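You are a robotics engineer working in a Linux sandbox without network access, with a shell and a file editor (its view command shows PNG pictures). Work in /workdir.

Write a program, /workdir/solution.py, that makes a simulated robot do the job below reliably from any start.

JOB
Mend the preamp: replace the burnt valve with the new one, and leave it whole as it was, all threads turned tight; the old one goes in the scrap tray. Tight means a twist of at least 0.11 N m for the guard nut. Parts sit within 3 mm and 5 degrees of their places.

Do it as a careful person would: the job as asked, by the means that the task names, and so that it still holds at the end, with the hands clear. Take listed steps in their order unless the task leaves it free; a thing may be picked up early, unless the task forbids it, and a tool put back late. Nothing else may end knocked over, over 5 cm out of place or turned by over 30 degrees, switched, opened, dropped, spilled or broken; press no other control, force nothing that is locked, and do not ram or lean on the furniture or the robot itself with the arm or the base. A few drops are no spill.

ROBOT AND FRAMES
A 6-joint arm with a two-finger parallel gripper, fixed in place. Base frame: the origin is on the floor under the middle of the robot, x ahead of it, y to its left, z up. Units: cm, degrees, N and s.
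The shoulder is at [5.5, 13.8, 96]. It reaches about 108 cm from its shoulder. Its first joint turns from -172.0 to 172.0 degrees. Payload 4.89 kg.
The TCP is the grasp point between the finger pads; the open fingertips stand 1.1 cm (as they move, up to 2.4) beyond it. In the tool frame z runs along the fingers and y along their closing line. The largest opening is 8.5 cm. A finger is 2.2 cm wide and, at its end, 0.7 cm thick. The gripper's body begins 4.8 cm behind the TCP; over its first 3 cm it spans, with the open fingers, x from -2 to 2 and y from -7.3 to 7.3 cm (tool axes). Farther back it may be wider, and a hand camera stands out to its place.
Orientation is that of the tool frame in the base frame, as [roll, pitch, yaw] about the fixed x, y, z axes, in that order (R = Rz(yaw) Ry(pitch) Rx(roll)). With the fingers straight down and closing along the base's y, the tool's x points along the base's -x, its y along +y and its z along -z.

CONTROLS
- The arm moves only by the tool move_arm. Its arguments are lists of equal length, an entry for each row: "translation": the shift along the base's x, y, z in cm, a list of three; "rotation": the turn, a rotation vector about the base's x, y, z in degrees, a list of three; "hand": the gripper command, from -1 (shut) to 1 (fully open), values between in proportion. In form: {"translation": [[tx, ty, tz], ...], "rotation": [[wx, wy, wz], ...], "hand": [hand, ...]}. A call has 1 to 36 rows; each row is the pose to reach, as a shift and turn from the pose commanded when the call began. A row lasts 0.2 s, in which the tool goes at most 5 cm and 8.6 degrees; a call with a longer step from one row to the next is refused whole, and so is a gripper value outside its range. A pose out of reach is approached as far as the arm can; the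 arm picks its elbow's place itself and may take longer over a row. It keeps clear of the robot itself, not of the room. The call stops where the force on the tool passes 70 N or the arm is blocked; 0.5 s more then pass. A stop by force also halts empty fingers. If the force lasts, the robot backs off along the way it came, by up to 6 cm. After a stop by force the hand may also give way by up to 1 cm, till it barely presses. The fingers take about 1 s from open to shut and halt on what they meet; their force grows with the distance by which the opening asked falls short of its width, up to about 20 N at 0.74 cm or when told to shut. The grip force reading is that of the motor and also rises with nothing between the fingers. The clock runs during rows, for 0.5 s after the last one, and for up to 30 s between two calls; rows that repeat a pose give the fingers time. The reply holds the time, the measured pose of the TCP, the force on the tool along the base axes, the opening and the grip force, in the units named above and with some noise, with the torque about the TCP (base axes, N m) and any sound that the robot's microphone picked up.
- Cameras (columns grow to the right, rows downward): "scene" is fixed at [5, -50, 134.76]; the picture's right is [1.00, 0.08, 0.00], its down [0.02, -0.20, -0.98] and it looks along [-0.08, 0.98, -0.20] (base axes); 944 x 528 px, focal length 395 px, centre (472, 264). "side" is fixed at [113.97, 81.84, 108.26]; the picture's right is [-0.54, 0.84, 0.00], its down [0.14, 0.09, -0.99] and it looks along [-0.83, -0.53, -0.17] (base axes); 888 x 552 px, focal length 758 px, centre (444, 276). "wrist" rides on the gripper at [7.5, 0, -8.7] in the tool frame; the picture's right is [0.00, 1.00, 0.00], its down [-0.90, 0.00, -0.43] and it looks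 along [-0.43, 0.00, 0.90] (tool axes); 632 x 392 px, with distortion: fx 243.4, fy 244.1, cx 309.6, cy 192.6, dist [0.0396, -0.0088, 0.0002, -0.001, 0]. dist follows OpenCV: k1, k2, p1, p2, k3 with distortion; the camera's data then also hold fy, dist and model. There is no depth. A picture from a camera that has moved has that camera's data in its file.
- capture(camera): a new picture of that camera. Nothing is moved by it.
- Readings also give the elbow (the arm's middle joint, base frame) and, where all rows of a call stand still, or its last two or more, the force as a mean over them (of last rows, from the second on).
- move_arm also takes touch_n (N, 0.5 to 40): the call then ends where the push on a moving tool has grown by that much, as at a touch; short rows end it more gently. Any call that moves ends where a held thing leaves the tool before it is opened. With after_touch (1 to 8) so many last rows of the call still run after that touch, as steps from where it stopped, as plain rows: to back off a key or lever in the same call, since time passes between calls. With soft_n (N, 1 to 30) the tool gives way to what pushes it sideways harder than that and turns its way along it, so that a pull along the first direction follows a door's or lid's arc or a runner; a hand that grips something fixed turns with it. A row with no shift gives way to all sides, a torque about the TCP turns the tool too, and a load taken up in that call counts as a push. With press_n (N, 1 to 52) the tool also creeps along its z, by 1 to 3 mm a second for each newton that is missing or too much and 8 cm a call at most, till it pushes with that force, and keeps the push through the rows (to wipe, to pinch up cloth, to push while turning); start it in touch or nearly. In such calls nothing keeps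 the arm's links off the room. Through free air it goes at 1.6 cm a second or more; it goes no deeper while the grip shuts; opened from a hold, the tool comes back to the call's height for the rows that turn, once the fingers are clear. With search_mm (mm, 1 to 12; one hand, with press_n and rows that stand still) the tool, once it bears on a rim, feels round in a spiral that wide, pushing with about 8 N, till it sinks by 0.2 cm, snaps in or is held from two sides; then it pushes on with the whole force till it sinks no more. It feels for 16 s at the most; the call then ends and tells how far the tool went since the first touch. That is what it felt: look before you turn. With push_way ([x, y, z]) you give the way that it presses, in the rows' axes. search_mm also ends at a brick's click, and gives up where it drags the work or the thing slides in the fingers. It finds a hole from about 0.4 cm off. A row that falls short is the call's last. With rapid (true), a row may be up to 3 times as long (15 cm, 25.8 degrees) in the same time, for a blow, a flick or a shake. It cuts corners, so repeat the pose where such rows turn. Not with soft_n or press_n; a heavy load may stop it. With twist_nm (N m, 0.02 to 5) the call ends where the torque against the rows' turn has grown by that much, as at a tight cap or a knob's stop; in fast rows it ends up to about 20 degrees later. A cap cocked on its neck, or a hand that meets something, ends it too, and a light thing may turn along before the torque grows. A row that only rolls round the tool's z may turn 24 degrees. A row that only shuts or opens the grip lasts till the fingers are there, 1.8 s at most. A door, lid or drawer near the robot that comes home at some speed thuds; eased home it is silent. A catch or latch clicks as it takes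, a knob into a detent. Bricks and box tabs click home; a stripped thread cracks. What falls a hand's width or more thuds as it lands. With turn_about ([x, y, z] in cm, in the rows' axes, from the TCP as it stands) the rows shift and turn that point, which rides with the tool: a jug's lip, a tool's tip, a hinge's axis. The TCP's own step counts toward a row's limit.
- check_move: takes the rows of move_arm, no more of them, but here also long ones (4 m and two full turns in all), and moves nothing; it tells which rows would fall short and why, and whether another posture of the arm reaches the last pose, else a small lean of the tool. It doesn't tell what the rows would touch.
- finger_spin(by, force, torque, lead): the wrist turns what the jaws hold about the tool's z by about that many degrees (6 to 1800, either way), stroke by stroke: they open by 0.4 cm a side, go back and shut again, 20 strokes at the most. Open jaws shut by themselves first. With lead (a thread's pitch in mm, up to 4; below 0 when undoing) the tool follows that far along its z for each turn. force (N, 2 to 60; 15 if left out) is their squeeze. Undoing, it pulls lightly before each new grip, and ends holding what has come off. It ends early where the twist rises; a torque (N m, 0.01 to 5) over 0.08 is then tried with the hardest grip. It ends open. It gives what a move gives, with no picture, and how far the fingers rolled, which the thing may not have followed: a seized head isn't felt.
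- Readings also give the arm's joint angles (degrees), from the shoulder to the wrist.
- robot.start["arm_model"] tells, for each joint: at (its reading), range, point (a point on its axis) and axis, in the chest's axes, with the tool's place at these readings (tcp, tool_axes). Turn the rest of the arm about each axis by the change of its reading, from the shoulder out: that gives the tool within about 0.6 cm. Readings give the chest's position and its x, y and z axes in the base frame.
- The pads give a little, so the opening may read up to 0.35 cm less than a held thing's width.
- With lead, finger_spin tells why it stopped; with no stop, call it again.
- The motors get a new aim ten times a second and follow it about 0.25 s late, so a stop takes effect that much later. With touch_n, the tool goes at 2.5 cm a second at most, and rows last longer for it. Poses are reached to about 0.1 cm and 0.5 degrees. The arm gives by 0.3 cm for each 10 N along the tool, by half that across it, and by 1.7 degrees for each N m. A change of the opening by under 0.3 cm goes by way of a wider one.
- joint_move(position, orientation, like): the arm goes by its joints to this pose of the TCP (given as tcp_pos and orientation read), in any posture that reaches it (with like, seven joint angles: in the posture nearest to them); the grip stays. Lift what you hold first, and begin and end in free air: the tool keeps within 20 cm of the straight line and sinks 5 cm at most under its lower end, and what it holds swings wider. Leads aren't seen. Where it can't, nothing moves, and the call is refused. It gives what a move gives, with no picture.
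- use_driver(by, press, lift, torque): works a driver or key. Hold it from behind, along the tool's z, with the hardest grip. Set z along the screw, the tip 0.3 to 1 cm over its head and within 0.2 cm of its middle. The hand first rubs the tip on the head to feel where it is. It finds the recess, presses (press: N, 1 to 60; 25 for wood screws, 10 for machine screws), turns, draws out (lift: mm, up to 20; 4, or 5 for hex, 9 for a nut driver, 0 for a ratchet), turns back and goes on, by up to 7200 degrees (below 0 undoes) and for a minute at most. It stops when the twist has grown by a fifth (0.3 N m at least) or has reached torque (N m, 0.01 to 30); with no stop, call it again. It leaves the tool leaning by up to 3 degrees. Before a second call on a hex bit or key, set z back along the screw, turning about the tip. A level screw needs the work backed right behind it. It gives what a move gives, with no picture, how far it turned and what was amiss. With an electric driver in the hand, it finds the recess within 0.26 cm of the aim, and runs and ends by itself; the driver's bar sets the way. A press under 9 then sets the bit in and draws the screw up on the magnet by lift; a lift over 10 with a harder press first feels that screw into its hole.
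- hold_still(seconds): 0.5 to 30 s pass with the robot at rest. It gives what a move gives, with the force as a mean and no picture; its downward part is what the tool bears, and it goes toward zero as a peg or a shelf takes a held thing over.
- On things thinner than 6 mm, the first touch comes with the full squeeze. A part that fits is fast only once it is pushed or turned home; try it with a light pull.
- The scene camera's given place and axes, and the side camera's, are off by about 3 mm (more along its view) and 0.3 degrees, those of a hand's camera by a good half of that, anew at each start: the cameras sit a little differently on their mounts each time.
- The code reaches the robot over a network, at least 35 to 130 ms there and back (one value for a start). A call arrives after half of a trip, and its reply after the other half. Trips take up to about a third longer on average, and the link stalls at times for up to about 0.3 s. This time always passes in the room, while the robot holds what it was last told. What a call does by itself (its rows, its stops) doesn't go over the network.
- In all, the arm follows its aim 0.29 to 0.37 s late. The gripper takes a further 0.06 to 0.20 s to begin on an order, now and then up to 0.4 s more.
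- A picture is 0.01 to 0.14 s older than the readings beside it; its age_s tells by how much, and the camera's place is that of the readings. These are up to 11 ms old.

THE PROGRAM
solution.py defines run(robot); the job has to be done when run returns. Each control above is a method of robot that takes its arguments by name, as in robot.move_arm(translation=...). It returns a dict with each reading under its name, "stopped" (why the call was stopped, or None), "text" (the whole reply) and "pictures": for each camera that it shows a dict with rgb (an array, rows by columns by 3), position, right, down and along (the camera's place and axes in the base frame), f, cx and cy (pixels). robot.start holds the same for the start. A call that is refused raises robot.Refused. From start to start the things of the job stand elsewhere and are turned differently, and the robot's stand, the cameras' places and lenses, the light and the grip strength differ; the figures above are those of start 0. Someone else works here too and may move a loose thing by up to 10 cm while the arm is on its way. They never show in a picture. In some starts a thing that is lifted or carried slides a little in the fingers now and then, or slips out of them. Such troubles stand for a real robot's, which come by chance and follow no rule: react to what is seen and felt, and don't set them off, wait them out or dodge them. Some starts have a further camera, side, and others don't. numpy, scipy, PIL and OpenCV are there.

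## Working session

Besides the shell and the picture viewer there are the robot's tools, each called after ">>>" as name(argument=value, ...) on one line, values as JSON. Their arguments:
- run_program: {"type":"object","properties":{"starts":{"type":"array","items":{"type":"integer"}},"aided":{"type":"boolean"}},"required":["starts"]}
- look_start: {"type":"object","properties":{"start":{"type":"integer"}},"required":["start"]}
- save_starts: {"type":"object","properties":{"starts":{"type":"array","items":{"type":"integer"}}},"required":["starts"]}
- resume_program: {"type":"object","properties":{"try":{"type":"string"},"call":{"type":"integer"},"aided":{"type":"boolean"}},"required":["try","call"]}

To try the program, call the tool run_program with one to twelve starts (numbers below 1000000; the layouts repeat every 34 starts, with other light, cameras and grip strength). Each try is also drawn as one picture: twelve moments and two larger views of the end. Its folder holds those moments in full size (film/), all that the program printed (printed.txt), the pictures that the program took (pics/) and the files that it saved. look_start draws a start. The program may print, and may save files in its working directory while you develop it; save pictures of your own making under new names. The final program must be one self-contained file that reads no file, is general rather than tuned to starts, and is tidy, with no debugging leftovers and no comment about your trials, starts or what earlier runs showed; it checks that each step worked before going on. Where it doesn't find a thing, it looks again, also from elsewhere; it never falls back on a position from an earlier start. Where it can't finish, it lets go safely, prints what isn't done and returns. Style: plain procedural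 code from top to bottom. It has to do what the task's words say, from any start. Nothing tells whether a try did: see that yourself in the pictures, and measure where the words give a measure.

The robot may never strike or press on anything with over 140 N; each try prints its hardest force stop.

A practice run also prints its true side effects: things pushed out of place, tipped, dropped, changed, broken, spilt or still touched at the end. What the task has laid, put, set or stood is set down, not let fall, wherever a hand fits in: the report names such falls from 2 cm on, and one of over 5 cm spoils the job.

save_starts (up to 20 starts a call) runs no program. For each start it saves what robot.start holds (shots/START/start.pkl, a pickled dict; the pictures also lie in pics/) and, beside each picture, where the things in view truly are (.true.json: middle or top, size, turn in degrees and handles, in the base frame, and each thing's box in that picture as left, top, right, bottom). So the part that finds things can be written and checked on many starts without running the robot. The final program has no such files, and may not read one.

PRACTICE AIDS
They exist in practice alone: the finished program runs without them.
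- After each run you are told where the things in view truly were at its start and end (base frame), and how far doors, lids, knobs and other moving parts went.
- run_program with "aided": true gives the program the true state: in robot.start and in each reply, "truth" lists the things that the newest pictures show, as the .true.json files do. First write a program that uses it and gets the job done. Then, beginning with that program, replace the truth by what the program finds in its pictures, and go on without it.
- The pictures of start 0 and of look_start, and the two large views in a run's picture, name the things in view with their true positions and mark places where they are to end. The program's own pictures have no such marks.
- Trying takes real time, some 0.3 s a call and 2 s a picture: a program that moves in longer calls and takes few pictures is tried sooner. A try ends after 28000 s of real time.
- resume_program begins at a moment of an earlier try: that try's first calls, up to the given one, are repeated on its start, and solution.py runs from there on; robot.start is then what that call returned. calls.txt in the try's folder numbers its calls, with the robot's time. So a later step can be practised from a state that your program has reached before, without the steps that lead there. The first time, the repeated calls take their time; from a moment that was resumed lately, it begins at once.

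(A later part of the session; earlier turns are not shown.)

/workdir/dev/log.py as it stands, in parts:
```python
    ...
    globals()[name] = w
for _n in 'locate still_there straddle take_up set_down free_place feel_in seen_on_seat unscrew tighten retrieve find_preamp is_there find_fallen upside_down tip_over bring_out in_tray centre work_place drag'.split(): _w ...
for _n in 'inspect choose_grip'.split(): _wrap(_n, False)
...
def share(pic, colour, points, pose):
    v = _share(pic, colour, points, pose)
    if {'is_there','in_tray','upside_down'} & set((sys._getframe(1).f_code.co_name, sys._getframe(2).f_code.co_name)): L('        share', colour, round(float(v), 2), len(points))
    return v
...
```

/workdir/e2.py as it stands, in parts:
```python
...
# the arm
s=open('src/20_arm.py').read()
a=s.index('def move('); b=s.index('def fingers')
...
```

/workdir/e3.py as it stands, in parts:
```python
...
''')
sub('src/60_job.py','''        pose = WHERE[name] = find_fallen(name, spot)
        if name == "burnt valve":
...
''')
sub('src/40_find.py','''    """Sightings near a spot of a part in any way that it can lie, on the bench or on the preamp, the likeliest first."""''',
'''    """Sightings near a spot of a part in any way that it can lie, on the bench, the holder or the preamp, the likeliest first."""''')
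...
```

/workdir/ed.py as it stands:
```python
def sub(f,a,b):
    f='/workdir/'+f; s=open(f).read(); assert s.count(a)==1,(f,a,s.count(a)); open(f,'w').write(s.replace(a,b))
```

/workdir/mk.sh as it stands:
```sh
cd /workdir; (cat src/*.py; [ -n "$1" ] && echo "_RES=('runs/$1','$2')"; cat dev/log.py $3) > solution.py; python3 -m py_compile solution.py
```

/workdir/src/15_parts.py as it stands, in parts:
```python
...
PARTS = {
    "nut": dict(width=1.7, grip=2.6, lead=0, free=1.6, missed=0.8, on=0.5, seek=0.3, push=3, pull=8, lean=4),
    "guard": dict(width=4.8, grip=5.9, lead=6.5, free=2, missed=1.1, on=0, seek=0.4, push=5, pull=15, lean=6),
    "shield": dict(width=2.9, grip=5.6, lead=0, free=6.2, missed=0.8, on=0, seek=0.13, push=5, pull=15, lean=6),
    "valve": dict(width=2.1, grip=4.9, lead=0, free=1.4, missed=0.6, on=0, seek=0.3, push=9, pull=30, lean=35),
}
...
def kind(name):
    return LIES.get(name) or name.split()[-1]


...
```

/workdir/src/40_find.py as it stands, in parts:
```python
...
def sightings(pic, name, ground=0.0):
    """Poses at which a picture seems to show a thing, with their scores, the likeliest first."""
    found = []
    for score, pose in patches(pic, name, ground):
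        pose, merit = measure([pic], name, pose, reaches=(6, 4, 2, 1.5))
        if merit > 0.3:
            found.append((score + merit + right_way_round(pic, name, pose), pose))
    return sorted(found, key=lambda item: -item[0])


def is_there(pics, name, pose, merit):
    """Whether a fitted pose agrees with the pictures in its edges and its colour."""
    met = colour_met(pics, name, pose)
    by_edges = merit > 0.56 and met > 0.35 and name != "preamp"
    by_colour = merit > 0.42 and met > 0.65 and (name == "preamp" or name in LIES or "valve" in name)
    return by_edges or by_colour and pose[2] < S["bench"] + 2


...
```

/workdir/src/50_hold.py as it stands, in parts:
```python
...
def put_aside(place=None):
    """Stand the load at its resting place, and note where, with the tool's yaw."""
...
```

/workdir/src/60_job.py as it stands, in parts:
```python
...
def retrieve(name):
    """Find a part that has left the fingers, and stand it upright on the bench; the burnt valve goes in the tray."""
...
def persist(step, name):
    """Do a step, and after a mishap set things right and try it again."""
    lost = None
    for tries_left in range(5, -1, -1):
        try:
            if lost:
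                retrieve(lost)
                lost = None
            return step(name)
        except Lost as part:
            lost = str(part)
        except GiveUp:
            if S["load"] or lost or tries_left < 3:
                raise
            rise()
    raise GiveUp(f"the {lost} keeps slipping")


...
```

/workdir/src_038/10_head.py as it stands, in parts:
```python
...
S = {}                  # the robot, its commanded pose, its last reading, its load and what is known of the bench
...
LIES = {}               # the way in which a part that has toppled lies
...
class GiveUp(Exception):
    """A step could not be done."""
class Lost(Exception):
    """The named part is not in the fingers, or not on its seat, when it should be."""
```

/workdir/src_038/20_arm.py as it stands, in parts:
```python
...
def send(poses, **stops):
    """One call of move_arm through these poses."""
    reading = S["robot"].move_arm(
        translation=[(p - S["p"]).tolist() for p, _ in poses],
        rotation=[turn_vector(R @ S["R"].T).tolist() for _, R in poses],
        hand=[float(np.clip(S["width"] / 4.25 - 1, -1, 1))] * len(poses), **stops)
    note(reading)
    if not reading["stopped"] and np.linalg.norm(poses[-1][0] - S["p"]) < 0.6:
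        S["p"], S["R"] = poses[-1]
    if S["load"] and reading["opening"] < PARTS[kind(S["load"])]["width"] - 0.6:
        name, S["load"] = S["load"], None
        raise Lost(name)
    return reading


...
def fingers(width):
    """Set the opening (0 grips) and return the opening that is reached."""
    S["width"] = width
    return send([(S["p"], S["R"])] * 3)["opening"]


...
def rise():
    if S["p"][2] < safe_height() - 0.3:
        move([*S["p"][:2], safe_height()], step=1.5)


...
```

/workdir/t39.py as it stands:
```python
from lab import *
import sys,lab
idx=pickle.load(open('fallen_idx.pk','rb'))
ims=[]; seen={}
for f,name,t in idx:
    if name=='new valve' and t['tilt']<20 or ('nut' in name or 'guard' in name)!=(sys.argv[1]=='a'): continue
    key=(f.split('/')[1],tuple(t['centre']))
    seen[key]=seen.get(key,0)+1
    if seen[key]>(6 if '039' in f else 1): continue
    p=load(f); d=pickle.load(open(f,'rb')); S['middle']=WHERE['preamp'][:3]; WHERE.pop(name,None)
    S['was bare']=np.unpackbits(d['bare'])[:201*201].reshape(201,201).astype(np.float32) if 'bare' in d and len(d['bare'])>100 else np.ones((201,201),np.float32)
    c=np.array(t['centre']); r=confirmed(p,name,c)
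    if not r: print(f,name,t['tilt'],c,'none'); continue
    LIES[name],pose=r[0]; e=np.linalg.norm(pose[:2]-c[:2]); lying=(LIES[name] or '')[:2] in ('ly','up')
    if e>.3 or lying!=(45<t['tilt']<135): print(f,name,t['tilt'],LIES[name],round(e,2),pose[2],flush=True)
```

View /workdir/pics/v.png

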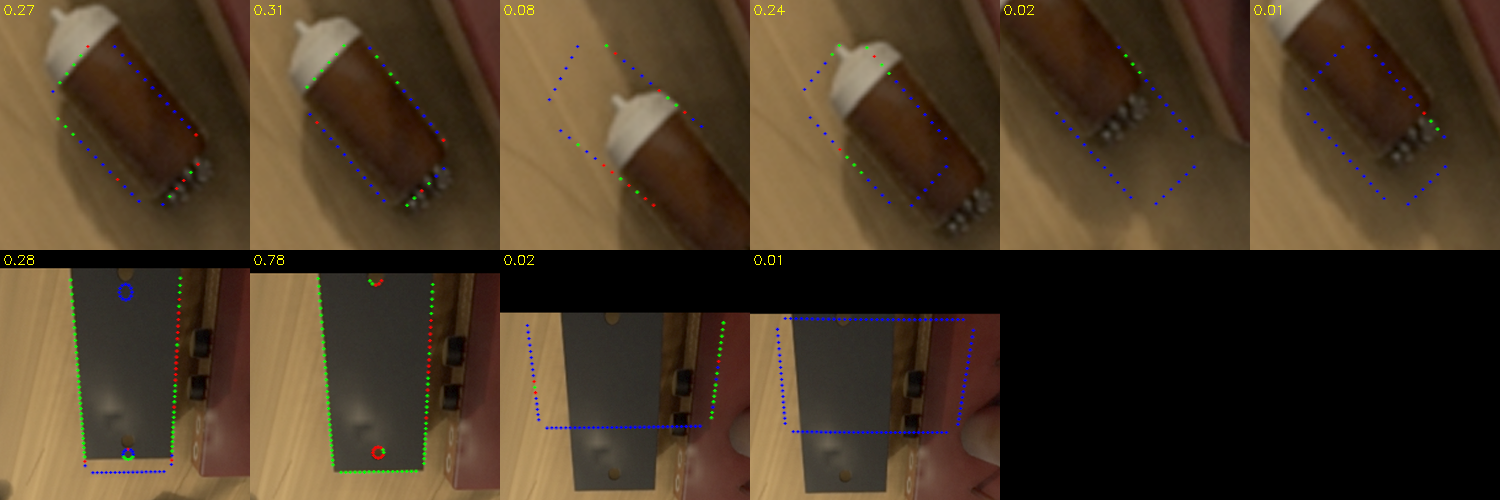

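```bash
cd /workdir && python3 - <<'E'
from ed import sub
sub('src/40_find.py','''        if merit > 0.3:
            found.append((score + merit + right''','''        if merit > 0.3 or score > 0.7 and name in LIES:
            found.append((score + merit + right''')
sub('src/40_find.py','''    return by_edges or by_colour and pose[2] < S["bench"] + 2''','''    in_shade = merit > 0.22 and met > 0.85 and kind(name) == "lying burnt valve"
    return by_edges or (by_colour or in_shade) and pose[2] < S["bench"] + 2''')
E
(timeout 570 python3 t39.py a > a.txt & timeout 570 python3 t39.py b > b.txt; wait); cat a.txt b.txt; sed -i "s/for _n in 'locate still_there/for _n in 'confirmed locate still_there/; s/if {'is_there','in_tray'/if {'is_there', 'in_tray'/" dev/log.py; ./mk.sh 038_start13 "put_on:outer nut"
```

```text
runs/031_start14/052_preamp.pkl guard 78 lying guard 0.32 75.97
runs/032_start0/057_preamp.pkl guard 90 upended guard 0.4 75.97999999999999
runs/033_start6/027_preamp.pkl guard 116 [77.3 23.7 80.8] none
runs/033_start6/050_preamp.pkl guard 180 inverted guard 0.34 75.94999999999999
runs/034_start6/040_preamp.pkl inner nut 90 lying nut 0.53 76.0
runs/035_start13/069_preamp.pkl inner nut 40 None 0.54 79.89999999999999
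runs/031_start4/057_preamp.pkl shield 90 lying shield 0.59 75.97
runs/031_start4/060_preamp.pkl shield 90 lying shield 0.35 75.97
runs/032_start3/052_preamp.pkl shield 90 [65.5 49.8 77.5] none
runs/033_start5/043_preamp.pkl new valve 121 lying new valve 0.46 75.97999999999999
runs/033_start8/038_preamp.pkl burnt valve 90 [57.2 46.6 77.1] none
runs/034_start3/038_preamp.pkl burnt valve 90 lying burnt valve 0.35 75.99000000000001
runs/034_start3/055_preamp.pkl burnt valve 90 lying burnt valve 0.58 75.99000000000001
runs/034_start8/037_preamp.pkl burnt valve 90 lying burnt valve 0.37 75.97999999999999
runs/034_start8/040_preamp.pkl burnt valve 90 lying burnt valve 0.43 75.97999999999999
runs/038_start16/039_preamp.pkl burnt valve 90 lying burnt valve 0.3 75.99000000000001
```

>>> resume_program(try="038_start13", call=414, aided=true)

```text
start 13: the program ran to its end; ended at 1966 s after 250 calls; force stops 0; side effects: none; picture: runs/040_start13/film.png
truly, at the start (base frame, cm): valve preamp middle [76.0, 41.0, 81.6], turned 1.0 degrees; valve shield middle [79.5, 41.5, 82.8], turned 1.0 degrees; valve guard middle [79.5, 41.5, 83.2], turned 1.0 degrees; new valve middle [85.5, 32.1, 79.2], turned -65.0 degrees; guard nut middle [75.9, 41.4, 87.1], turned 1.0 degrees; guard nut middle [83.1, 41.5, 87.1], turned 1.0 degrees; scrap top [62.0, 51.8, 76.4], turned -55.0 degrees
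truly, at the end (base frame, cm): valve preamp middle [76.0, 41.0, 81.6], turned 1.0 degrees; valve shield middle [79.5, 41.4, 82.8], turned 13.0 degrees; valve guard middle [79.4, 41.4, 83.2], turned 1.0 degrees; guard nut middle [75.9, 41.4, 87.1], turned -10.0 degrees; guard nut middle [83.1, 41.5, 87.1], turned 17.0 degrees; burnt valve middle [61.9, 51.7, 79.0], turned 1.0 degrees; scrap top [62.0, 51.8, 76.4], turned -55.0 degrees; valve holder middle [87.5, 32.9, 76.6], turned -65.0 degrees; scrap tray middle [62.0, 51.8, 77.1], turned -55.0 degrees; pliers middle [81.2, 70.7, 76.8], turned -17.0 degrees; tool drawer middle [84.5, 39.9, 62.3], slid to 0.0 (shut 0.0, open 32.0); open pedal shell middle [102.2, 66.1, 77.8], turned -69.0 degrees
truly, parts that move: tool drawer slides from 0 (shut) to 320 (open) mm: 0 at the start, 0 to 0 on the way, 0 at the end; cleaning cupboard door turns from 0 (shut) to 100 (open) degrees: 0 at the start, 0 to 0 on the way, 0 at the end
Done: the new valve is in, the preamp is closed and tight, and the burnt valve is in the scrap tray.
t 1966.3 real 655
```

```bash
cd /workdir && ./mk.sh && cp -r src src_041
```

```text
(no output)
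```

>>> run_program(starts=[110,111,112,113,114,115,116,117,118,119,120,121], aided=true)

```text
start 110: the program ran to its end; ended at 1520 s after 438 calls; force stops 0; side effects: none; picture: runs/041_start110/film.png
truly, at the start (base frame, cm): valve preamp middle [66.6, 43.6, 81.6], turned -95.0 degrees; valve shield middle [66.7, 40.1, 82.8], turned -95.0 degrees; valve guard middle [66.7, 40.1, 83.2], turned -95.0 degrees; new valve middle [83.5, 37.4, 79.2], turned -41.0 degrees; guard nut middle [67.0, 43.7, 87.1], turned -95.0 degrees; guard nut middle [66.4, 36.5, 87.1], turned -95.0 degrees; scrap top [55.8, 60.5, 76.4], turned -49.0 degrees; scrap tray middle [55.8, 60.5, 77.1], turned -49.0 degrees
truly, at the end (base frame, cm): valve preamp middle [66.6, 43.6, 81.6], turned -96.0 degrees; valve shield middle [66.6, 40.1, 82.8], turned -96.0 degrees; valve guard middle [66.7, 40.2, 83.2], turned -96.0 degrees; new valve middle [66.7, 40.1, 82.7], turned -41.0 degrees; guard nut middle [67.0, 43.7, 87.1], turned -124.0 degrees; guard nut middle [66.3, 36.5, 87.1], turned -102.0 degrees; burnt valve middle [55.8, 60.5, 79.0], turned -95.0 degrees; scrap top [55.8, 60.5, 76.4], turned -49.0 degrees; valve holder middle [84.9, 39.0, 76.6], turned -41.0 degrees; scrap tray middle [55.8, 60.5, 77.1], turned -49.0 degrees; tool drawer middle [77.4, 39.9, 62.3], slid to 0.0 (shut 0.0, open 32.0); pliers middle [74.1, 70.7, 76.8], turned -17.0 degrees
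truly, parts that move: tool drawer slides from 0 (shut) to 320 (open) mm: 0 at the start, 0 to 0 on the way, 0 at the end; cleaning cupboard door turns from 0 (shut) to 100 (open) degrees: 0 at the start, 0 to 0 on the way, 0 at the end
Done: the new valve is in, the preamp is closed and tight, and the burnt valve is in the scrap tray.
t 1519.5 real 1632

start 111: the program ran to its end; ended at 1487 s after 472 calls; force stops 0; side effects: none; picture: runs/041_start111/film.png
truly, at the start (base frame, cm): valve preamp middle [59.7, 49.9, 81.6], turned -75.0 degrees; valve shield middle [61.0, 46.6, 82.8], turned -75.0 degrees; valve guard middle [61.0, 46.6, 83.2], turned -75.0 degrees; new valve middle [75.1, 44.7, 79.2], turned -64.0 degrees; guard nut middle [60.1, 50.1, 87.1], turned -75.0 degrees; guard nut middle [61.9, 43.1, 87.1], turned -75.0 degrees; scrap top [50.3, 67.6, 76.4], turned -52.0 degrees
truly, at the end (base frame, cm): valve preamp middle [59.7, 49.8, 81.6], turned -76.0 degrees; valve shield middle [61.0, 46.6, 82.8], turned -77.0 degrees; valve guard middle [60.9, 46.5, 83.2], turned -75.0 degrees; new valve middle [61.0, 46.6, 82.7], turned -64.0 degrees; guard nut middle [60.1, 50.0, 87.1], turned -86.0 degrees; guard nut middle [61.9, 43.1, 87.1], turned -93.0 degrees; burnt valve middle [50.4, 67.6, 79.0], turned -84.0 degrees; scrap top [50.3, 67.6, 76.4], turned -52.0 degrees; valve holder middle [77.0, 45.6, 76.6], turned -65.0 degrees; scrap tray middle [50.3, 67.6, 77.1], turned -52.0 degrees; tool drawer middle [70.3, 47.0, 62.3], slid to 0.0 (shut 0.0, open 32.0); pliers middle [67.0, 77.7, 76.8], turned -17.0 degrees
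truly, parts that move: tool drawer slides from 0 (shut) to 320 (open) mm: 0 at the start, 0 to 0 on the way, 0 at the end; cleaning cupboard door turns from 0 (shut) to 100 (open) degrees: 0 at the start, 0 to 0 on the way, 0 at the end; lead drawer slides from 0 (shut) to 320 (open) mm: 0 at the start, 0 to 0 on the way, 0 at the end
Done: the new valve is in, the preamp is closed and tight, and the burnt valve is in the scrap tray.
t 1487.0 real 1640

start 112: the program ran to its end; ended at 1740 s after 494 calls; force stops 0; side effects: none; picture: runs/041_start112/film.png
truly, at the start (base frame, cm): valve preamp middle [74.5, 55.6, 81.6], turned -36.0 degrees; valve shield middle [77.5, 53.8, 82.8], turned -36.0 degrees; valve guard middle [77.5, 53.8, 83.2], turned -36.0 degrees; new valve middle [87.7, 47.1, 79.2], turned -45.0 degrees; guard nut middle [74.6, 55.9, 87.1], turned -36.0 degrees; guard nut middle [80.4, 51.7, 87.1], turned -36.0 degrees; scrap top [62.1, 66.0, 76.4], turned -36.0 degrees
truly, at the end (base frame, cm): valve preamp middle [74.5, 55.4, 81.6], turned -38.0 degrees; valve shield middle [77.5, 53.6, 82.8], turned -38.0 degrees; valve guard middle [77.5, 53.7, 83.2], turned -37.0 degrees; new valve middle [77.5, 53.6, 82.7], turned -105.0 degrees; guard nut middle [74.6, 55.8, 87.1], turned -63.0 degrees; guard nut middle [80.3, 51.4, 87.1], turned 53.0 degrees; burnt valve middle [62.2, 65.9, 79.0], turned -37.0 degrees; scrap top [62.1, 66.0, 76.4], turned -36.0 degrees; valve holder middle [89.2, 48.7, 76.6], turned -45.0 degrees; scrap tray middle [62.1, 66.0, 77.1], turned -36.0 degrees; tool drawer middle [80.9, 50.5, 62.3], slid to 0.0 (shut 0.0, open 32.0); pliers middle [77.6, 81.3, 76.8], turned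 -17.0 degrees; open pedal shell middle [98.6, 76.7, 77.8], turned -69.0 degrees
truly, parts that move: tool drawer slides from 0 (shut) to 320 (open) mm: 0 at the start, 0 to 0 on the way, 0 at the end; cleaning cupboard door turns from 0 (shut) to 100 (open) degrees: 0 at the start, 0 to 0 on the way, 0 at the end; heat knob turns from 0 (shut) to 270 (open) degrees: 0 at the start, 0 to 0 on the way, 0 at the end
Done: the new valve is in, the preamp is closed and tight, and the burnt valve is in the scrap tray.
t 1739.6 real 1861

start 113: the program ran to its end; ended at 1545 s after 473 calls; force stops 0; side effects: none; picture: runs/041_start113/film.png
truly, at the start (base frame, cm): valve preamp middle [80.4, 43.5, 81.6], turned -44.0 degrees; valve shield middle [83.2, 41.3, 82.8], turned -44.0 degrees; valve guard middle [83.2, 41.3, 83.2], turned -44.0 degrees; new valve middle [65.5, 27.5, 79.2], turned -54.0 degrees; guard nut middle [80.7, 43.8, 87.1], turned -44.0 degrees; guard nut middle [85.8, 38.8, 87.1], turned -44.0 degrees; scrap top [57.8, 39.3, 76.4], turned -13.0 degrees; valve holder middle [67.3, 28.8, 76.6], turned -54.0 degrees; scrap tray middle [57.8, 39.3, 77.1], turned -13.0 degrees
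truly, at the end (base frame, cm): valve preamp middle [80.5, 43.5, 81.6], turned -44.0 degrees; valve shield middle [83.2, 41.4, 82.8], turned -45.0 degrees; valve guard middle [83.2, 41.4, 83.2], turned -45.0 degrees; new valve middle [83.2, 41.3, 82.7], turned -54.0 degrees; guard nut middle [80.7, 43.8, 87.1], turned -69.0 degrees; guard nut middle [85.8, 38.8, 87.1], turned -128.0 degrees; burnt valve middle [57.8, 39.3, 79.0], turned -44.0 degrees; scrap top [57.8, 39.3, 76.4], turned -13.0 degrees; valve holder middle [67.3, 28.8, 76.6], turned -54.0 degrees; open pedal shell middle [95.1, 59.1, 77.8], turned -69.0 degrees; scrap tray middle [57.8, 39.3, 77.1], turned -13.0 degrees; pedal circuit board middle [107.1, 50.6, 77.0], turned -41.0 degrees; pliers middle [74.1, 63.6, 76.8], turned -17.0 degrees; tool drawer middle [77.4, 32.9, 62.3], slid to 0.0 (shut 0.0, open 32.0); heat knob middle [113.5, 61.9, 82.2], turned to 0.0 degrees (shut 0.0, open 270.0); solder reel middle [105.3, 66.5, 77.4], turned -25.0 degrees
truly, parts that move: tool drawer slides from 0 (shut) to 320 (open) mm: 0 at the start, 0 to 0 on the way, 0 at the end; heat knob turns from 0 (shut) to 270 (open) degrees: 0 at the start, 0 to 0 on the way, 0 at the end
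Done: the new valve is in, the preamp is closed and tight, and the burnt valve is in the scrap tray.
t 1544.9 real 1661

start 114: the program ran to its end; ended at 1428 s after 417 calls; force stops 0; side effects: none; picture: runs/041_start114/film.png
truly, at the start (base frame, cm): valve preamp middle [51.2, 49.9, 81.6], turned -50.0 degrees; valve shield middle [53.8, 47.4, 82.8], turned -50.0 degrees; valve guard middle [53.8, 47.4, 83.2], turned -50.0 degrees; new valve middle [68.7, 37.7, 79.2], turned -32.0 degrees; guard nut middle [51.5, 50.2, 87.1], turned -50.0 degrees; guard nut middle [56.1, 44.6, 87.1], turned -50.0 degrees; scrap top [63.5, 55.8, 76.4], turned -54.0 degrees
truly, at the end (base frame, cm): valve preamp middle [51.2, 49.8, 81.6], turned -51.0 degrees; valve shield middle [53.7, 47.4, 82.8], turned -43.0 degrees; valve guard middle [53.8, 47.3, 83.2], turned -50.0 degrees; new valve middle [53.7, 47.4, 82.7], turned -32.0 degrees; guard nut middle [51.5, 50.2, 87.1], turned -67.0 degrees; guard nut middle [56.0, 44.6, 87.1], turned -60.0 degrees; burnt valve middle [63.4, 55.7, 79.0], turned -50.0 degrees; scrap top [63.5, 55.8, 76.4], turned -54.0 degrees; scrap tray middle [63.5, 55.8, 77.1], turned -54.0 degrees; valve holder middle [69.9, 39.5, 76.6], turned -32.0 degrees; pliers middle [63.5, 74.2, 76.8], turned -17.0 degrees; tool drawer middle [66.8, 43.5, 62.3], slid to 0.0 (shut 0.0, open 32.0)
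truly, parts that move: tool drawer slides from 0 (shut) to 320 (open) mm: 0 at the start, 0 to 0 on the way, 0 at the end; heat knob turns from 0 (shut) to 270 (open) degrees: 0 at the start, 0 to 0 on the way, 0 at the end
Done: the new valve is in, the preamp is closed and tight, and the burnt valve is in the scrap tray.
t 1427.5 real 1518

start 115: the program ran to its end; ended at 1065 s after 361 calls; force stops 0; side effects: pa guard on the floor; picture: runs/041_start115/film.png
truly, at the start (base frame, cm): valve preamp middle [76.0, 41.0, 81.6], turned 1.0 degrees; valve shield middle [79.5, 41.5, 82.8], turned 1.0 degrees; valve guard middle [79.5, 41.5, 83.2], turned 1.0 degrees; new valve middle [85.5, 32.1, 79.2], turned -65.0 degrees; guard nut middle [75.9, 41.4, 87.1], turned 1.0 degrees; guard nut middle [83.1, 41.5, 87.1], turned 1.0 degrees; scrap top [62.0, 51.8, 76.4], turned -55.0 degrees; scrap tray middle [62.0, 51.8, 77.1], turned -55.0 degrees
truly, at the end (base frame, cm): valve preamp middle [76.1, 41.3, 81.6], turned 3.0 degrees; valve shield middle [79.6, 41.7, 82.9], turned 4.0 degrees; valve guard middle [47.0, 11.1, 2.4], turned -74.0 degrees; new valve middle [79.6, 41.8, 82.8], turned -57.0 degrees; guard nut middle [62.5, 66.0, 76.6], turned 155.0 degrees; guard nut middle [78.9, 28.0, 76.6], turned 153.0 degrees; burnt valve middle [62.0, 51.7, 79.0], turned 16.0 degrees; scrap top [62.0, 51.8, 76.4], turned -55.0 degrees
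truly, parts that move: tool drawer slides from 0 (shut) to 320 (open) mm: 0 at the start, 0 to 0 on the way, 0 at the end; cleaning cupboard door turns from 0 (shut) to 100 (open) degrees: 0 at the start, 0 to 0 on the way, 0 at the end
Stopped: the guard was not found after it fell. Not done: put on the guard; put on the inner nut; put on the outer nut.
t 1065.1 real 1232

start 116: the program ran to its end; ended at 1435 s after 431 calls; force stops 0; side effects: none; picture: runs/041_start116/film.png
truly, at the start (base frame, cm): valve preamp middle [59.6, 41.0, 81.6], turned -45.0 degrees; valve shield middle [62.3, 38.8, 82.8], turned -45.0 degrees; valve guard middle [62.3, 38.8, 83.2], turned -45.0 degrees; new valve middle [70.3, 43.6, 79.2], turned -20.0 degrees; guard nut middle [59.8, 41.3, 87.1], turned -45.0 degrees; guard nut middle [64.9, 36.2, 87.1], turned -45.0 degrees; scrap top [52.2, 63.1, 76.4], turned -67.0 degrees; scrap tray middle [52.2, 63.1, 77.1], turned -67.0 degrees
truly, at the end (base frame, cm): valve preamp middle [59.6, 41.0, 81.6], turned -45.0 degrees; valve shield middle [62.4, 38.7, 82.8], turned -45.0 degrees; valve guard middle [62.3, 38.7, 83.2], turned -45.0 degrees; new valve middle [62.3, 38.8, 82.7], turned -19.0 degrees; guard nut middle [59.8, 41.3, 87.1], turned -61.0 degrees; guard nut middle [64.9, 36.2, 87.1], turned -68.0 degrees; burnt valve middle [52.1, 63.1, 79.0], turned -45.0 degrees; scrap top [52.2, 63.1, 76.4], turned -67.0 degrees; valve holder middle [71.0, 45.7, 76.6], turned -20.0 degrees; scrap tray middle [52.2, 63.1, 77.1], turned -67.0 degrees; tool drawer middle [70.3, 39.9, 62.3], slid to 0.0 (shut 0.0, open 32.0); pliers middle [67.0, 70.7, 76.8], turned -17.0 degrees
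truly, parts that move: tool drawer slides from 0 (shut) to 320 (open) mm: 0 at the start, 0 to 0 on the way, 0 at the end; heat knob turns from 0 (shut) to 270 (open) degrees: 0 at the start, 0 to 0 on the way, 0 at the end; lead drawer slides from 0 (shut) to 320 (open) mm: 0 at the start, 0 to 0 on the way, 0 at the end
Done: the new valve is in, the preamp is closed and tight, and the burnt valve is in the scrap tray.
t 1434.5 real 1579

start 117: the program ran to its end; ended at 1583 s after 429 calls; force stops 0; side effects: none; picture: runs/041_start117/film.png
truly, at the start (base frame, cm): valve preamp middle [76.8, 44.8, 81.6], turned -24.0 degrees; valve shield middle [80.2, 43.8, 82.8], turned -24.0 degrees; valve guard middle [80.2, 43.8, 83.2], turned -24.0 degrees; new valve middle [87.6, 33.9, 79.2], turned -41.0 degrees; guard nut middle [76.9, 45.2, 87.1], turned -24.0 degrees; guard nut middle [83.5, 42.3, 87.1], turned -24.0 degrees; scrap top [60.4, 42.9, 76.4], turned -48.0 degrees
truly, at the end (base frame, cm): valve preamp middle [76.8, 44.8, 81.6], turned -24.0 degrees; valve shield middle [80.3, 43.8, 82.8], turned -23.0 degrees; valve guard middle [80.3, 43.8, 83.2], turned -24.0 degrees; new valve middle [80.2, 43.8, 82.7], turned -40.0 degrees; guard nut middle [76.9, 45.2, 87.1], turned -35.0 degrees; guard nut middle [83.5, 42.3, 87.1], turned 167.0 degrees; burnt valve middle [60.4, 42.9, 79.0], turned -24.0 degrees; scrap top [60.4, 42.9, 76.4], turned -48.0 degrees; valve holder middle [89.0, 35.6, 76.6], turned -41.0 degrees; scrap tray middle [60.4, 42.9, 77.1], turned -48.0 degrees; pliers middle [77.6, 67.2, 76.8], turned -17.0 degrees; open pedal shell middle [98.6, 62.6, 77.8], turned -69.0 degrees; tool drawer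 middle [80.9, 36.4, 62.3], slid to 0.0 (shut 0.0, open 32.0); pedal circuit board middle [110.6, 54.1, 77.0], turned -41.0 degrees
truly, parts that move: tool drawer slides from 0 (shut) to 320 (open) mm: 0 at the start, 0 to 0 on the way, 0 at the end; heat knob turns from 0 (shut) to 270 (open) degrees: 0 at the start, 0 to 0 on the way, 0 at the end; cleaning cupboard door turns from 0 (shut) to 100 (open) degrees: 0 at the start, 0 to 0 on the way, 0 at the end
Done: the new valve is in, the preamp is closed and tight, and the burnt valve is in the scrap tray.
t 1583.3 real 1679

start 118: the program ran to its end; ended at 1485 s after 440 calls; force stops 0; side effects: none; picture: runs/041_start118/film.png
truly, at the start (base frame, cm): valve preamp middle [66.7, 29.5, 81.6], turned -46.0 degrees; valve shield middle [69.5, 27.2, 82.8], turned -46.0 degrees; valve guard middle [69.5, 27.2, 83.2], turned -46.0 degrees; new valve middle [65.7, 44.9, 79.2], turned -45.0 degrees; guard nut middle [67.0, 29.8, 87.1], turned -46.0 degrees; guard nut middle [72.0, 24.7, 87.1], turned -46.0 degrees; scrap top [57.8, 55.9, 76.4], turned 151.0 degrees
truly, at the end (base frame, cm): valve preamp middle [66.7, 29.4, 81.6], turned -46.0 degrees; valve shield middle [69.4, 27.2, 82.8], turned -44.0 degrees; valve guard middle [69.3, 27.2, 83.2], turned -46.0 degrees; new valve middle [69.4, 27.2, 82.7], turned -45.0 degrees; guard nut middle [66.9, 29.8, 87.1], turned -71.0 degrees; guard nut middle [71.9, 24.6, 87.1], turned -84.0 degrees; burnt valve middle [57.7, 55.8, 79.0], turned -46.0 degrees; scrap top [57.8, 55.9, 76.4], turned 151.0 degrees; valve holder middle [67.2, 46.4, 76.6], turned -45.0 degrees; scrap tray middle [57.8, 55.9, 77.1], turned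 151.0 degrees
truly, parts that move: tool drawer slides from 0 (shut) to 320 (open) mm: 0 at the start, 0 to 0 on the way, 0 at the end; heat knob turns from 0 (shut) to 270 (open) degrees: 0 at the start, 0 to 0 on the way, 0 at the end; lead drawer slides from 0 (shut) to 320 (open) mm: 0 at the start, 0 to 0 on the way, 0 at the end
Done: the new valve is in, the preamp is closed and tight, and the burnt valve is in the scrap tray.
t 1485.0 real 1591

start 119: the program ran to its end; ended at 1459 s after 410 calls; force stops 0; side effects: none; picture: runs/041_start119/film.png
truly, at the start (base frame, cm): valve preamp middle [72.0, 38.8, 81.6], turned -37.0 degrees; valve shield middle [75.0, 37.0, 82.8], turned -37.0 degrees; valve guard middle [75.0, 37.0, 83.2], turned -37.0 degrees; new valve middle [80.9, 22.1, 79.2], turned -54.0 degrees; guard nut middle [72.2, 39.2, 87.1], turned -37.0 degrees; guard nut middle [77.9, 34.8, 87.1], turned -37.0 degrees; scrap top [56.6, 54.7, 76.4], turned -26.0 degrees
truly, at the end (base frame, cm): valve preamp middle [72.0, 38.8, 81.6], turned -37.0 degrees; valve shield middle [75.0, 37.0, 82.8], turned -38.0 degrees; valve guard middle [75.0, 37.0, 83.2], turned -37.0 degrees; new valve middle [75.0, 37.0, 82.7], turned -54.0 degrees; guard nut middle [72.2, 39.2, 87.1], turned -52.0 degrees; guard nut middle [77.9, 34.8, 87.1], turned -49.0 degrees; burnt valve middle [56.5, 54.7, 79.0], turned -37.0 degrees; scrap top [56.6, 54.7, 76.4], turned -26.0 degrees; valve holder middle [82.6, 23.4, 76.6], turned -54.0 degrees; pliers middle [74.1, 63.6, 76.8], turned -17.0 degrees; scrap tray middle [56.6, 54.7, 77.1], turned -26.0 degrees; open pedal shell middle [95.1, 59.1, 77.8], turned -69.0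 degrees; tool drawer middle [77.4, 32.9, 62.3], slid to 0.0 (shut 0.0, open 32.0); pedal circuit board middle [107.1, 50.6, 77.0], turned -41.0 degrees
truly, parts that move: tool drawer slides from 0 (shut) to 320 (open) mm: 0 at the start, 0 to 0 on the way, 0 at the end; heat knob turns from 0 (shut) to 270 (open) degrees: 0 at the start, 0 to 0 on the way, 0 at the end; cleaning cupboard door turns from 0 (shut) to 100 (open) degrees: 0 at the start, 0 to 0 on the way, 0 at the end; soldering station switch turns from -12 (shut) to 12 (open) degrees: -12 at the start, -12 to -12 on the way, -12 at the end
Done: the new valve is in, the preamp is closed and tight, and the burnt valve is in the scrap tray.
t 1458.6 real 1549

start 120: the program ran to its end; ended at 1383 s after 450 calls; force stops 0; side effects: none; picture: runs/041_start120/film.png
truly, at the start (base frame, cm): valve preamp middle [69.6, 56.6, 81.6], turned -60.0 degrees; valve shield middle [71.7, 53.8, 82.8], turned -60.0 degrees; valve guard middle [71.7, 53.8, 83.2], turned -60.0 degrees; new valve middle [76.7, 39.4, 79.2], turned -68.0 degrees; guard nut middle [69.9, 56.9, 87.1], turned -60.0 degrees; guard nut middle [73.6, 50.7, 87.1], turned -60.0 degrees; scrap top [87.7, 62.5, 76.4], turned 86.0 degrees
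truly, at the end (base frame, cm): valve preamp middle [69.6, 56.6, 81.6], turned -60.0 degrees; valve shield middle [71.7, 53.8, 82.8], turned -61.0 degrees; valve guard middle [71.7, 53.7, 83.2], turned -60.0 degrees; new valve middle [71.7, 53.8, 82.7], turned -68.0 degrees; guard nut middle [69.9, 56.9, 87.1], turned -46.0 degrees; guard nut middle [54.0, 60.0, 76.6], turned 110.0 degrees; burnt valve middle [86.3, 61.1, 79.0], turned -120.0 degrees; scrap top [87.7, 62.5, 76.4], turned 86.0 degrees; pliers middle [77.6, 81.3, 76.8], turned -17.0 degrees; valve holder middle [78.6, 40.2, 76.6], turned -68.0 degrees; scrap tray middle [87.7, 62.5, 77.1], turned 86.0 degrees
truly, parts that move: tool drawer slides from 0 (shut) to 320 (open) mm: 0 at the start, 0 to 0 on the way, 0 at the end; cleaning cupboard door turns from 0 (shut) to 100 (open) degrees: 0 at the start, 0 to 0 on the way, 0 at the end; heat knob turns from 0 (shut) to 270 (open) degrees: 0 at the start, 0 to 0 on the way, 0 at the end
Stopped: the arm was stopped: stopped in row 2: the held thing left the tool; the commanded pose is now the measured one. Not done: put on the outer nut.
t 1382.8 real 1539

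start 121: the program ran to its end; ended at 1507 s after 436 calls; force stops 0; side effects: none; picture: runs/041_start121/film.png
truly, at the start (base frame, cm): valve preamp middle [67.3, 46.9, 81.6], turned -51.0 degrees; valve shield middle [69.9, 44.5, 82.8], turned -51.0 degrees; valve guard middle [69.9, 44.5, 83.2], turned -51.0 degrees; new valve middle [58.0, 36.5, 79.2], turned -20.0 degrees; guard nut middle [67.6, 47.3, 87.1], turned -51.0 degrees; guard nut middle [72.2, 41.7, 87.1], turned -51.0 degrees; scrap top [50.1, 46.7, 76.4], turned -14.0 degrees; valve holder middle [58.8, 38.6, 76.6], turned -20.0 degrees; scrap tray middle [50.1, 46.7, 77.1], turned -14.0 degrees
truly, at the end (base frame, cm): valve preamp middle [67.3, 46.9, 81.6], turned -50.0 degrees; valve shield middle [69.8, 44.5, 82.8], turned -49.0 degrees; valve guard middle [69.9, 44.5, 83.2], turned -51.0 degrees; new valve middle [69.9, 44.5, 82.7], turned -20.0 degrees; guard nut middle [67.6, 47.3, 87.1], turned -65.0 degrees; guard nut middle [72.2, 41.7, 87.1], turned -89.0 degrees; burnt valve middle [50.2, 46.7, 79.0], turned -51.0 degrees; scrap top [50.1, 46.7, 76.4], turned -14.0 degrees; valve holder middle [58.8, 38.6, 76.6], turned -20.0 degrees; scrap tray middle [50.1, 46.7, 77.1], turned -14.0 degrees; open pedal shell middle [88.0, 66.1, 77.8], turned -69.0 degrees; pliers middle [67.0, 70.7, 76.8], turned -17.0 degrees; tool drawer middle [70.3, 40.0, 62.3], slid to 0.0 (shut 0.0, open 32.0); pedal circuit board middle [100.0, 57.7, 77.0], turned -41.0 degrees
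truly, parts that move: tool drawer slides from 0 (shut) to 320 (open) mm: 0 at the start, 0 to 0 on the way, 0 at the end; heat knob turns from 0 (shut) to 270 (open) degrees: 0 at the start, 0 to 0 on the way, 0 at the end; lead drawer slides from 0 (shut) to 320 (open) mm: 0 at the start, 0 to 0 on the way, 0 at the end
Done: the new valve is in, the preamp is closed and tight, and the burnt valve is in the scrap tray.
t 1507.3 real 1615
```

```bash
cd /workdir; python3 sm.py runs/041_*; echo; grep -n "STEP put_on:guard" -A 45 runs/041_start115/log.txt | cut -c1-230; echo; tail -32 runs/041_start120/log.txt | cut -c1-250
```

```text
041_start110  | survey | -outer | -inner | -guard | -shield <638.2 pop> | -burnt | +new .54 s-0.06 .13 .01S | +shield s+0.00 .01 .01 | +guard 1.07 s-0.03 .02 .02 | +inner .78 s-0.02 .51 .51 | +outer !still_there@1288.5 .81 s+0.01 .70 .46 .46 END 1519.5
041_start111  | survey | -outer | -inner | -guard | -shield <627.0 pop> | -burnt | +new .58 s-0.02 .55 .59 .03S .02 | +shield s+0.00 -.02 -.02 | +guard 1.13 s+0.03 .62 -.01 -.02 | +inner .80 s+0.00 .49 .49 | +outer .80 s+0.00 .47 .47 END 1487.0
041_start112  | survey | -outer | -inner | -guard | -shield | -burnt | +new .60 s+0.00 .12 .02S | +shield s+0.00 .02 .02 | +guard [1067.0 Lost guard] 1.12 s+0.02 .00 -.01 | +inner .80 s+0.00 .76 .47 .47 | +outer .81 s+0.01 .47 .47 END 1739.6
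041_start113  | survey | -outer | -inner | -guard | -shield | -burnt | +new .60 s+0.00 .42 .51 .57 .47 .57 .12 .00S | +shield s+0.00 .10 .10 | +guard 1.11 s+0.01 .01 -.01 | +inner .81 s+0.01 .47 .47 | +outer .78 s-0.02 .63 .47 END 1544.9
041_start114  | survey | -outer | -inner | -guard | -shield | -burnt | +new .59 s-0.01 .01S .01 | +shield s+0.00 -.02 -.02 | +guard 1.09 s-0.01 -.04 -.00 | +inner .81 s+0.01 .52 .52 | +outer .80 s+0.00 .50 .50 END 1427.5
041_start115  | survey | -outer | -inner | -guard | -shield | -burnt | +new .58 s-0.02 -.01S -.01 | +shield s+0.00 .80 .90 .54 .81 -.01 -.01 | +guard <917.0 pop> [917.0 Lost guard] <919.5 thud> MOVED valve preamp [76.  41.  81.6] [76.1 41.3 81.6] MOVED valve holder [87.5 33.  76.6] [87.3 34.3 76.6] !take_up@942.8 [1056.7 GiveUp the guard was not found after it fell] END 1065.1
041_start116  | survey | -outer | -inner | -guard | -shield | -burnt | +new .62 s+0.02 .49 -.05S -.05 | +shield s+0.00 .00 .00 | +guard 1.11 s+0.01 .00 .00 | +inner .80 s+0.00 .48 .48 | +outer .76 s-0.04 .49 .48 END 1434.5
041_start117  | survey | -outer | -inner | -guard | -shield | -burnt | +new .58 s-0.02 .01S .01 | +shield s+0.00 .11 .11 | +guard 1.10 s+0.00 .23 .02 | +inner .78 s-0.02 .76 .50 .50 | +outer .78 s-0.02 .75 .50 .50 END 1583.3
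041_start118  | survey | -outer | -inner | -guard | -shield | -burnt | +new .61 s+0.01 .12 .00S | +shield s+0.00 .81 .10 .08 | +guard 1.14 s+0.04 -.02 -.03 | +inner .81 s+0.01 .73 .46 .46 | +outer .82 s+0.02 .46 .46 END 1485.0
041_start119  | survey | -outer | -inner | -guard | -shield | -burnt | +new .60 s+0.00 .02S .02 | +shield s+0.00 .11 .11 | +guard 1.12 s+0.02 -.03 -.02 | +inner .79 s-0.01 .50 .50 | +outer .83 s+0.03 .46 .46 END 1458.6
041_start120  | survey | -outer | -inner | -guard [609.2 Lost guard] | -shield | -burnt | +new .60 s+0.00 .01S .02 | +shield s+0.00 .00 .00 | +guard 1.51 s+0.41 -.03 -.03 | +inner !take_up@1019.0 ?inner@1020.8 .78 s-0.02 .50 .50 | +outer [1321.9 Lost outer nut] [1376.4 Lost outer nut] [1377.3 GiveUp the arm was stopped: stopped in row 2: the held thing] END 1382.8
041_start121  | survey | -outer | -inner | -guard | -shield | -burnt | +new .59 s-0.01 .01S .01 | +shield s+0.00 -.01 -.01 | +guard 1.10 s+0.00 .01 .01 | +inner .80 s+0.00 .48 .48 | +outer .81 s+0.01 .55 .48 END 1507.3

235:  882.2 === STEP put_on:guard call 293 real 1033
236-  885.7       pic 049_preamp 
237-  889.4       pic 050_preamp 
238-  889.4         refine preamp [ 0.01  0.01  0.   -0.03] 0.74
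239-  889.4         share red 1.0 288
240-  889.4         share red 0.97 276
241-  889.4     is_there [pic pic] preamp [79.44 41.49 75.98  0.98] 0.74 -> True
242-  889.4   inspect preamp -> [79.44 41.49 75.98  0.98]
243-  889.4 locate preamp -> [79.43 41.48 75.98  1.01]
244-  893.7       pic 051_guard 
245-  893.7         refine guard [ 0.02  0.01  0.   -0.1 ] 0.85
246-  893.7         share dark 0.97 529
247-  893.7     is_there [pic] guard [90.46 20.55 75.98  0.93] 0.85 -> True
248-  893.7   inspect guard -> [90.46 20.55 75.98  0.93]
249-  893.7 locate guard [  1.03 181.03] -> [90.46 20.55 75.98  0.93]
250-  896.0       pic 052_guard 
251-  896.0         measure guard [ 0.   -0.01  0.   -0.07] 0.88
252-  896.0 still_there guard -> True
253-  907.5 straddle guard [90.46 20.55 75.98] 0.93 0.00 -> True
254-  909.4 take_up guard [90.46 20.55 75.98] 0.00 -> True
255-  911.0 choose_grip guard -> [0.00 1.01]
256-  917.0       * stopped in row 27: the held thing left the tool; the commanded pose is now the measured on pop [79.74, 41.16, 95.16] [-179.7, 0.4, -179.4] F [-0.3, -0.6, 2.2] w 0.84  
257-  917.0 !!! Lost guard
258-  919.5       *  thud, thud [79.76, 41.09, 94.75] [-179.6, 0.2, -179.4] F [-0.3, 1.2, -0.3] w 8.51  
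259-  922.9       pic 053_None  MOVED valve preamp [76.  41.  81.6] [76.1 41.3 81.6] MOVED valve holder [87.5 33.  76.6] [87.3 34.3 76.6]
260-  922.9   free_place guard [] -> [89.93 21.48 75.98]
261-  922.9   choose_grip guard -> [0.00 1.01]
262-  937.6   straddle guard [79.42 41.46 79.88  1.01] 1.01 0.00 -> True
263-  942.8   take_up guard [79.42 41.46 79.88  1.01] 0.00 -> False
264-  945.8       pic 054_preamp 
265-  945.8         fallen [] TRUE []
266-  958.9       pic 055_preamp 
267-  958.9         fallen [] TRUE []
268-  971.4       pic 056_preamp 
269-  971.4         fallen [] TRUE []
270-  983.9       pic 057_preamp 
271-  983.9         fallen [] TRUE []
272-  993.9       pic 058_preamp 
273-  993.9         fallen ['0.38 inverted guard [63.7 44.1 76.  36.4]'] TRUE []
274- 1003.9       pic 059_preamp 
275- 1003.9         fallen [] TRUE []
276- 1003.9     confirmed pic guard [63.73 44.07 75.98 36.36] -> []
277- 1012.1       pic 060_preamp 
278- 1012.1         fallen ['0.55 inverted guard [72.9 46.3 76.  -4.2]'] TRUE []
279- 1022.4       pic 061_preamp 
280- 1022.4         fallen [] TRUE []

 1290.6       pic 069_nut 
 1290.6         measure outer nut [-0.04 -0.04  0.    0.  ] 0.81
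 1290.6 still_there outer nut -> True
 1290.6   choose_grip outer nut -> [0.00 237.70]
 1300.1   straddle outer nut [59.14 53.64 75.96] 237.70 0.00 -> True
 1303.8 centre outer nut [59.14 53.64 75.96] 237.70 -> [59.12 53.66 75.96]
 1315.6 straddle outer nut [59.12 53.66 75.96] 237.70 0.00 -> True
 1317.6 take_up outer nut [59.12 53.66 75.96] 0.00 -> True
 1319.4 choose_grip outer nut -> [0.00 27.72]
 1321.9       * stopped in row 10: the held thing left the tool; the commanded pose is now the measured on  [63.79, 52.69, 88.3] [-179.8, -0.2, 107.1] F [-0.5, 0.5, -0.8] w 0.0  
 1321.9 !!! Lost outer nut
 1325.0       pic 070_preamp 
 1325.0         fallen ['1.69 None [64.8 52.5 76.   0. ]', '1.55 lying nut [64.5 52.5 76.  16. ]'] TRUE [([69.9, 56.9, 87.1], -46.0, 0), ([64.9, 52.6, 76.6], -25.0, 180)]
 1330.3       pic 071_preamp 
 1330.3         fallen ['1.59 None [64.8 52.5 76.   0. ]', '1.38 lying nut [65.  52.7 76.  27.5]'] TRUE [([69.9, 56.9, 87.1], -46.0, 0), ([64.9, 52.6, 76.6], -25.0, 180)]
 1330.3         refine outer nut [0. 0. 0. 0.] 0.71
 1330.3         share brass 0.87 529
 1330.3       is_there [pic] outer nut [64.84 52.49 75.96  0.  ] 0.71 -> True
 1330.3         refine outer nut [ 0.   -0.01  0.   -0.96] 0.52
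 1330.3         share tawny 0.94 529
 1330.3       is_there [pic] outer nut [65.04 52.66 75.96 26.52] 0.52 -> True
 1330.3     confirmed pic outer nut [64.82 52.45 75.96  0.  ] -> [[None [64.84 52.49 75.96  0.  ]] [lying nut [65.04 52.66 75.96 26.52]]]
 1330.3   find_fallen outer nut [ 63.79  52.69  88.3  -72.9 ] [] -> [ 64.84  52.49  75.96 -72.9 ]
 1344.6       pic 072_None 
 1348.5       pic 073_None 
 1348.5   work_place outer nut [ 64.84  52.49  75.96 -72.9 ] -> [ 53.22  60.73  75.96 162.1 ]
 1369.4     straddle outer nut [64.84 52.49 75.96] 32.10 -12.00 -> True
 1371.2     take_up outer nut [ 64.84  52.49  75.96 -72.9 ] -12.00 -> True
 1376.4 !!! Lost outer nut
 1377.3       * stopped in row 2: the held thing left the tool; the commanded pose is now the measured one  [53.42, 60.59, 81.24] [179.6, 12.2, -18.8] F [-0.5, -0.1, 0.3] w 0.0  
 1377.3 !!! GiveUp the arm was stopped: stopped in row 2: the held thing left the tool; the commanded pose is now the measured one
 1382.8 END [ 0.09  0.    0.12  0.09  0.07 -0.04] 75.96
```

```bash
cd /workdir && python3 - <<'E'
from ed import sub
sub('src/20_arm.py','''        name, S["load"] = S["load"], None
        raise Lost(name)
''','''        name, S["load"] = S["load"], None
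        fingers(PARTS[kind(name)]["width"])
        raise Lost(name)
''')
sub('src/60_job.py','''    lost = None
    for tries_left in range(5, -1, -1):
        try:
            if lost:
                retrieve(lost)
                lost = None
            return step(name)
        except Lost as part:
            lost = str(part)
        except GiveUp:
            if S["load"] or lost or tries_left < 3:
                raise
            rise()
    raise GiveUp(f"the {lost} keeps slipping")
''','''    lost, setbacks = None, 0
    for _ in range(9):
        try:
            if S["load"]:
                rise()
                put_aside()
            if lost:
                retrieve(lost)
                lost = None
            return step(name)
        except Lost as part:
            lost = str(part)
        except GiveUp:
            setbacks += 1
            if setbacks > 2:
                raise
    raise GiveUp(f"the {lost or name} keeps slipping")
''')
E
grep -n "GiveUp(" src/*.py | cut -c1-170; grep -n "STEP put_on:guard" -A 60 runs/041_start112/log.txt | cut -c1-200 | grep -v "share\|refine\|pic \|is_there" | head -40;  grep -n "Lost guard" -B3 -A 20 runs/041_start120/log.txt | cut -c1-200 | grep -v "share\|refine\|pic \|is_there"
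```

```text
src/10_head.py:22:class GiveUp(Exception):
src/20_arm.py:124:            raise GiveUp("the arm was stopped: " + reading["stopped"])
src/40_find.py:152:            raise Lost(name) if name in SEATS else GiveUp(f"the {name} was not found")
src/40_find.py:226:    raise GiveUp(f"the {name} was not found after it fell")
src/40_find.py:271:    raise GiveUp("the preamp was not found")
src/50_hold.py:60:        raise GiveUp(f"there is no way to get at the {name} or its place")
src/50_hold.py:162:    raise GiveUp(f"there is no bare place for the {name}")
src/50_hold.py:180:    raise GiveUp(f"there is no room to stand the {name} up")
src/50_hold.py:204:    raise GiveUp(f"the {name} could not be set down")
src/50_hold.py:261:        raise GiveUp(f"there is no way to get at the {name}")
src/60_job.py:36:        raise GiveUp(f"the {name} is stuck")
src/60_job.py:50:        raise GiveUp(f"the {name} did not come off")
src/60_job.py:123:        raise GiveUp(f"the {name} did not turn down tight")
src/60_job.py:144:            raise GiveUp(f"the {name} did not go on")
src/60_job.py:200:    raise GiveUp(f"the {name} could not be stood up again")
src/60_job.py:221:    raise GiveUp(f"the {lost or name} keeps slipping")
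src/60_job.py:258:                raise GiveUp("the new valve keeps springing loose")
232: 1025.1 === STEP put_on:guard call 287 real 1137
239- 1038.0   inspect preamp -> [ 77.48  53.71  75.98 -37.03]
240- 1038.0 locate preamp -> [ 77.46  53.7   75.98 -37.06]
245- 1042.2   inspect guard -> [ 86.04  33.9   75.98 -36.72]
246- 1042.2 locate guard [-36.71 143.29] -> [ 86.04  33.9   75.98 -36.72]
248- 1050.0         measure guard [ 0.07 -0.03  0.    0.03] 0.79
249- 1050.0 still_there guard -> True
250- 1059.6 straddle guard [86.04 33.9  75.98] -36.72 0.00 -> True
251- 1061.6 take_up guard [86.04 33.9  75.98] 0.00 -> True
252- 1063.3 choose_grip guard -> [0.00 -37.06]
253- 1067.0       * stopped in row 15: the held thing left the tool; the commanded pose is now the measured on  [81.63, 44.0, 93.15] [-179.9, 0.0, 143.3] F [-1.0, 0.5, -0.3] w 0.0  
254- 1067.0 !!! Lost guard
256- 1069.2         fallen ['1.67 None [ 83.4  40.1  76.  143.2]', '1.33 upended guard [ 84.   40.2  76.  143.3]', '1.09 lying guard [ 83.4  39.   76.  143.6]'] TRUE [([83.4, 40.1, 79.3], -37.0, 0)]
258- 1078.4         fallen ['1.62 None [ 83.4  40.1  76.  143.4]', '1.60 inverted guard [ 83.4  40.1  76.  143.3]', '0.87 upended guard [ 83.9  39.9  76.  135.2]'] TRUE [([83.4, 40.1, 79.3], -37.0, 0)
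269- 1092.6       * TOUCH  [83.47, 40.04, 84.98] [179.9, 0.2, 143.3] F [-0.3, -0.1, 0.2] w 0.0  
270- 1094.4     upside_down guard [ 83.41  40.13  75.98 -36.65] -> False
271- 1094.4   find_fallen guard [ 81.63  44.    93.15 -36.7 ] [] -> [ 83.41  40.13  75.98 -36.65]
272- 1094.4 retrieve guard -> None
279- 1107.7   inspect preamp -> [ 77.5   53.69  75.98 -37.19]
280- 1107.7 locate preamp -> [ 77.46  53.7   75.98 -37.06]
285- 1111.6   inspect guard -> [ 83.39  40.15  75.98 -36.71]
286- 1111.6 locate guard [-36.65 143.35] -> [ 83.39  40.15  75.98 -36.71]
288- 1119.5         measure guard [ 0.01 -0.    0.   -0.01] 0.88
289- 1119.5 still_there guard -> True
290- 1135.4 straddle guard [83.39 40.15 75.98] -36.71 0.00 -> True
291- 1137.4 take_up guard [83.39 40.15 75.98] 0.00 -> True
292- 1139.1 choose_grip guard -> [0.00 -37.06]
97-  604.3 unscrew guard -> None
98-  608.0 choose_grip guard -> [0.00 -59.82]
99-  609.2       * stopped in row 2: the held thing left the tool; the commanded pose is now the measured one  [71.62, 53.79, 94.81] [179.9, 0.2, 119.9] F [-0.2, 0.5, 0.2] w 0.01  
100:  609.2 !!! Lost guard
102-  616.8   free_place guard [] -> [52.72 64.23 75.96]
103-  616.8   choose_grip guard -> [0.00 -59.82]
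104-  633.3   straddle guard [ 71.72  53.73  79.86 -59.82] -59.82 0.00 -> True
105-  635.2   take_up guard [ 71.72  53.73  79.86 -59.82] 0.00 -> True
106-  635.2   unscrew guard -> None
107-  639.0   choose_grip guard -> [0.00 -59.87]
108-  651.4       * TOUCH  [52.73, 64.24, 80.97] [-179.8, 0.0, 120.2] F [-0.3, 0.1, -0.5] w 4.79  
109-  655.3   set_down [52.72 64.23 75.96] -59.87 1.10 None -> True
110-  655.3 retrieve guard -> None
111-  656.3 === STEP take_off:shield call 144 real 791
113-  663.5 free_place shield [] -> [86.22 29.23 75.96]
120-  672.7   inspect preamp -> [ 71.7   53.76  75.96 -59.82]
```

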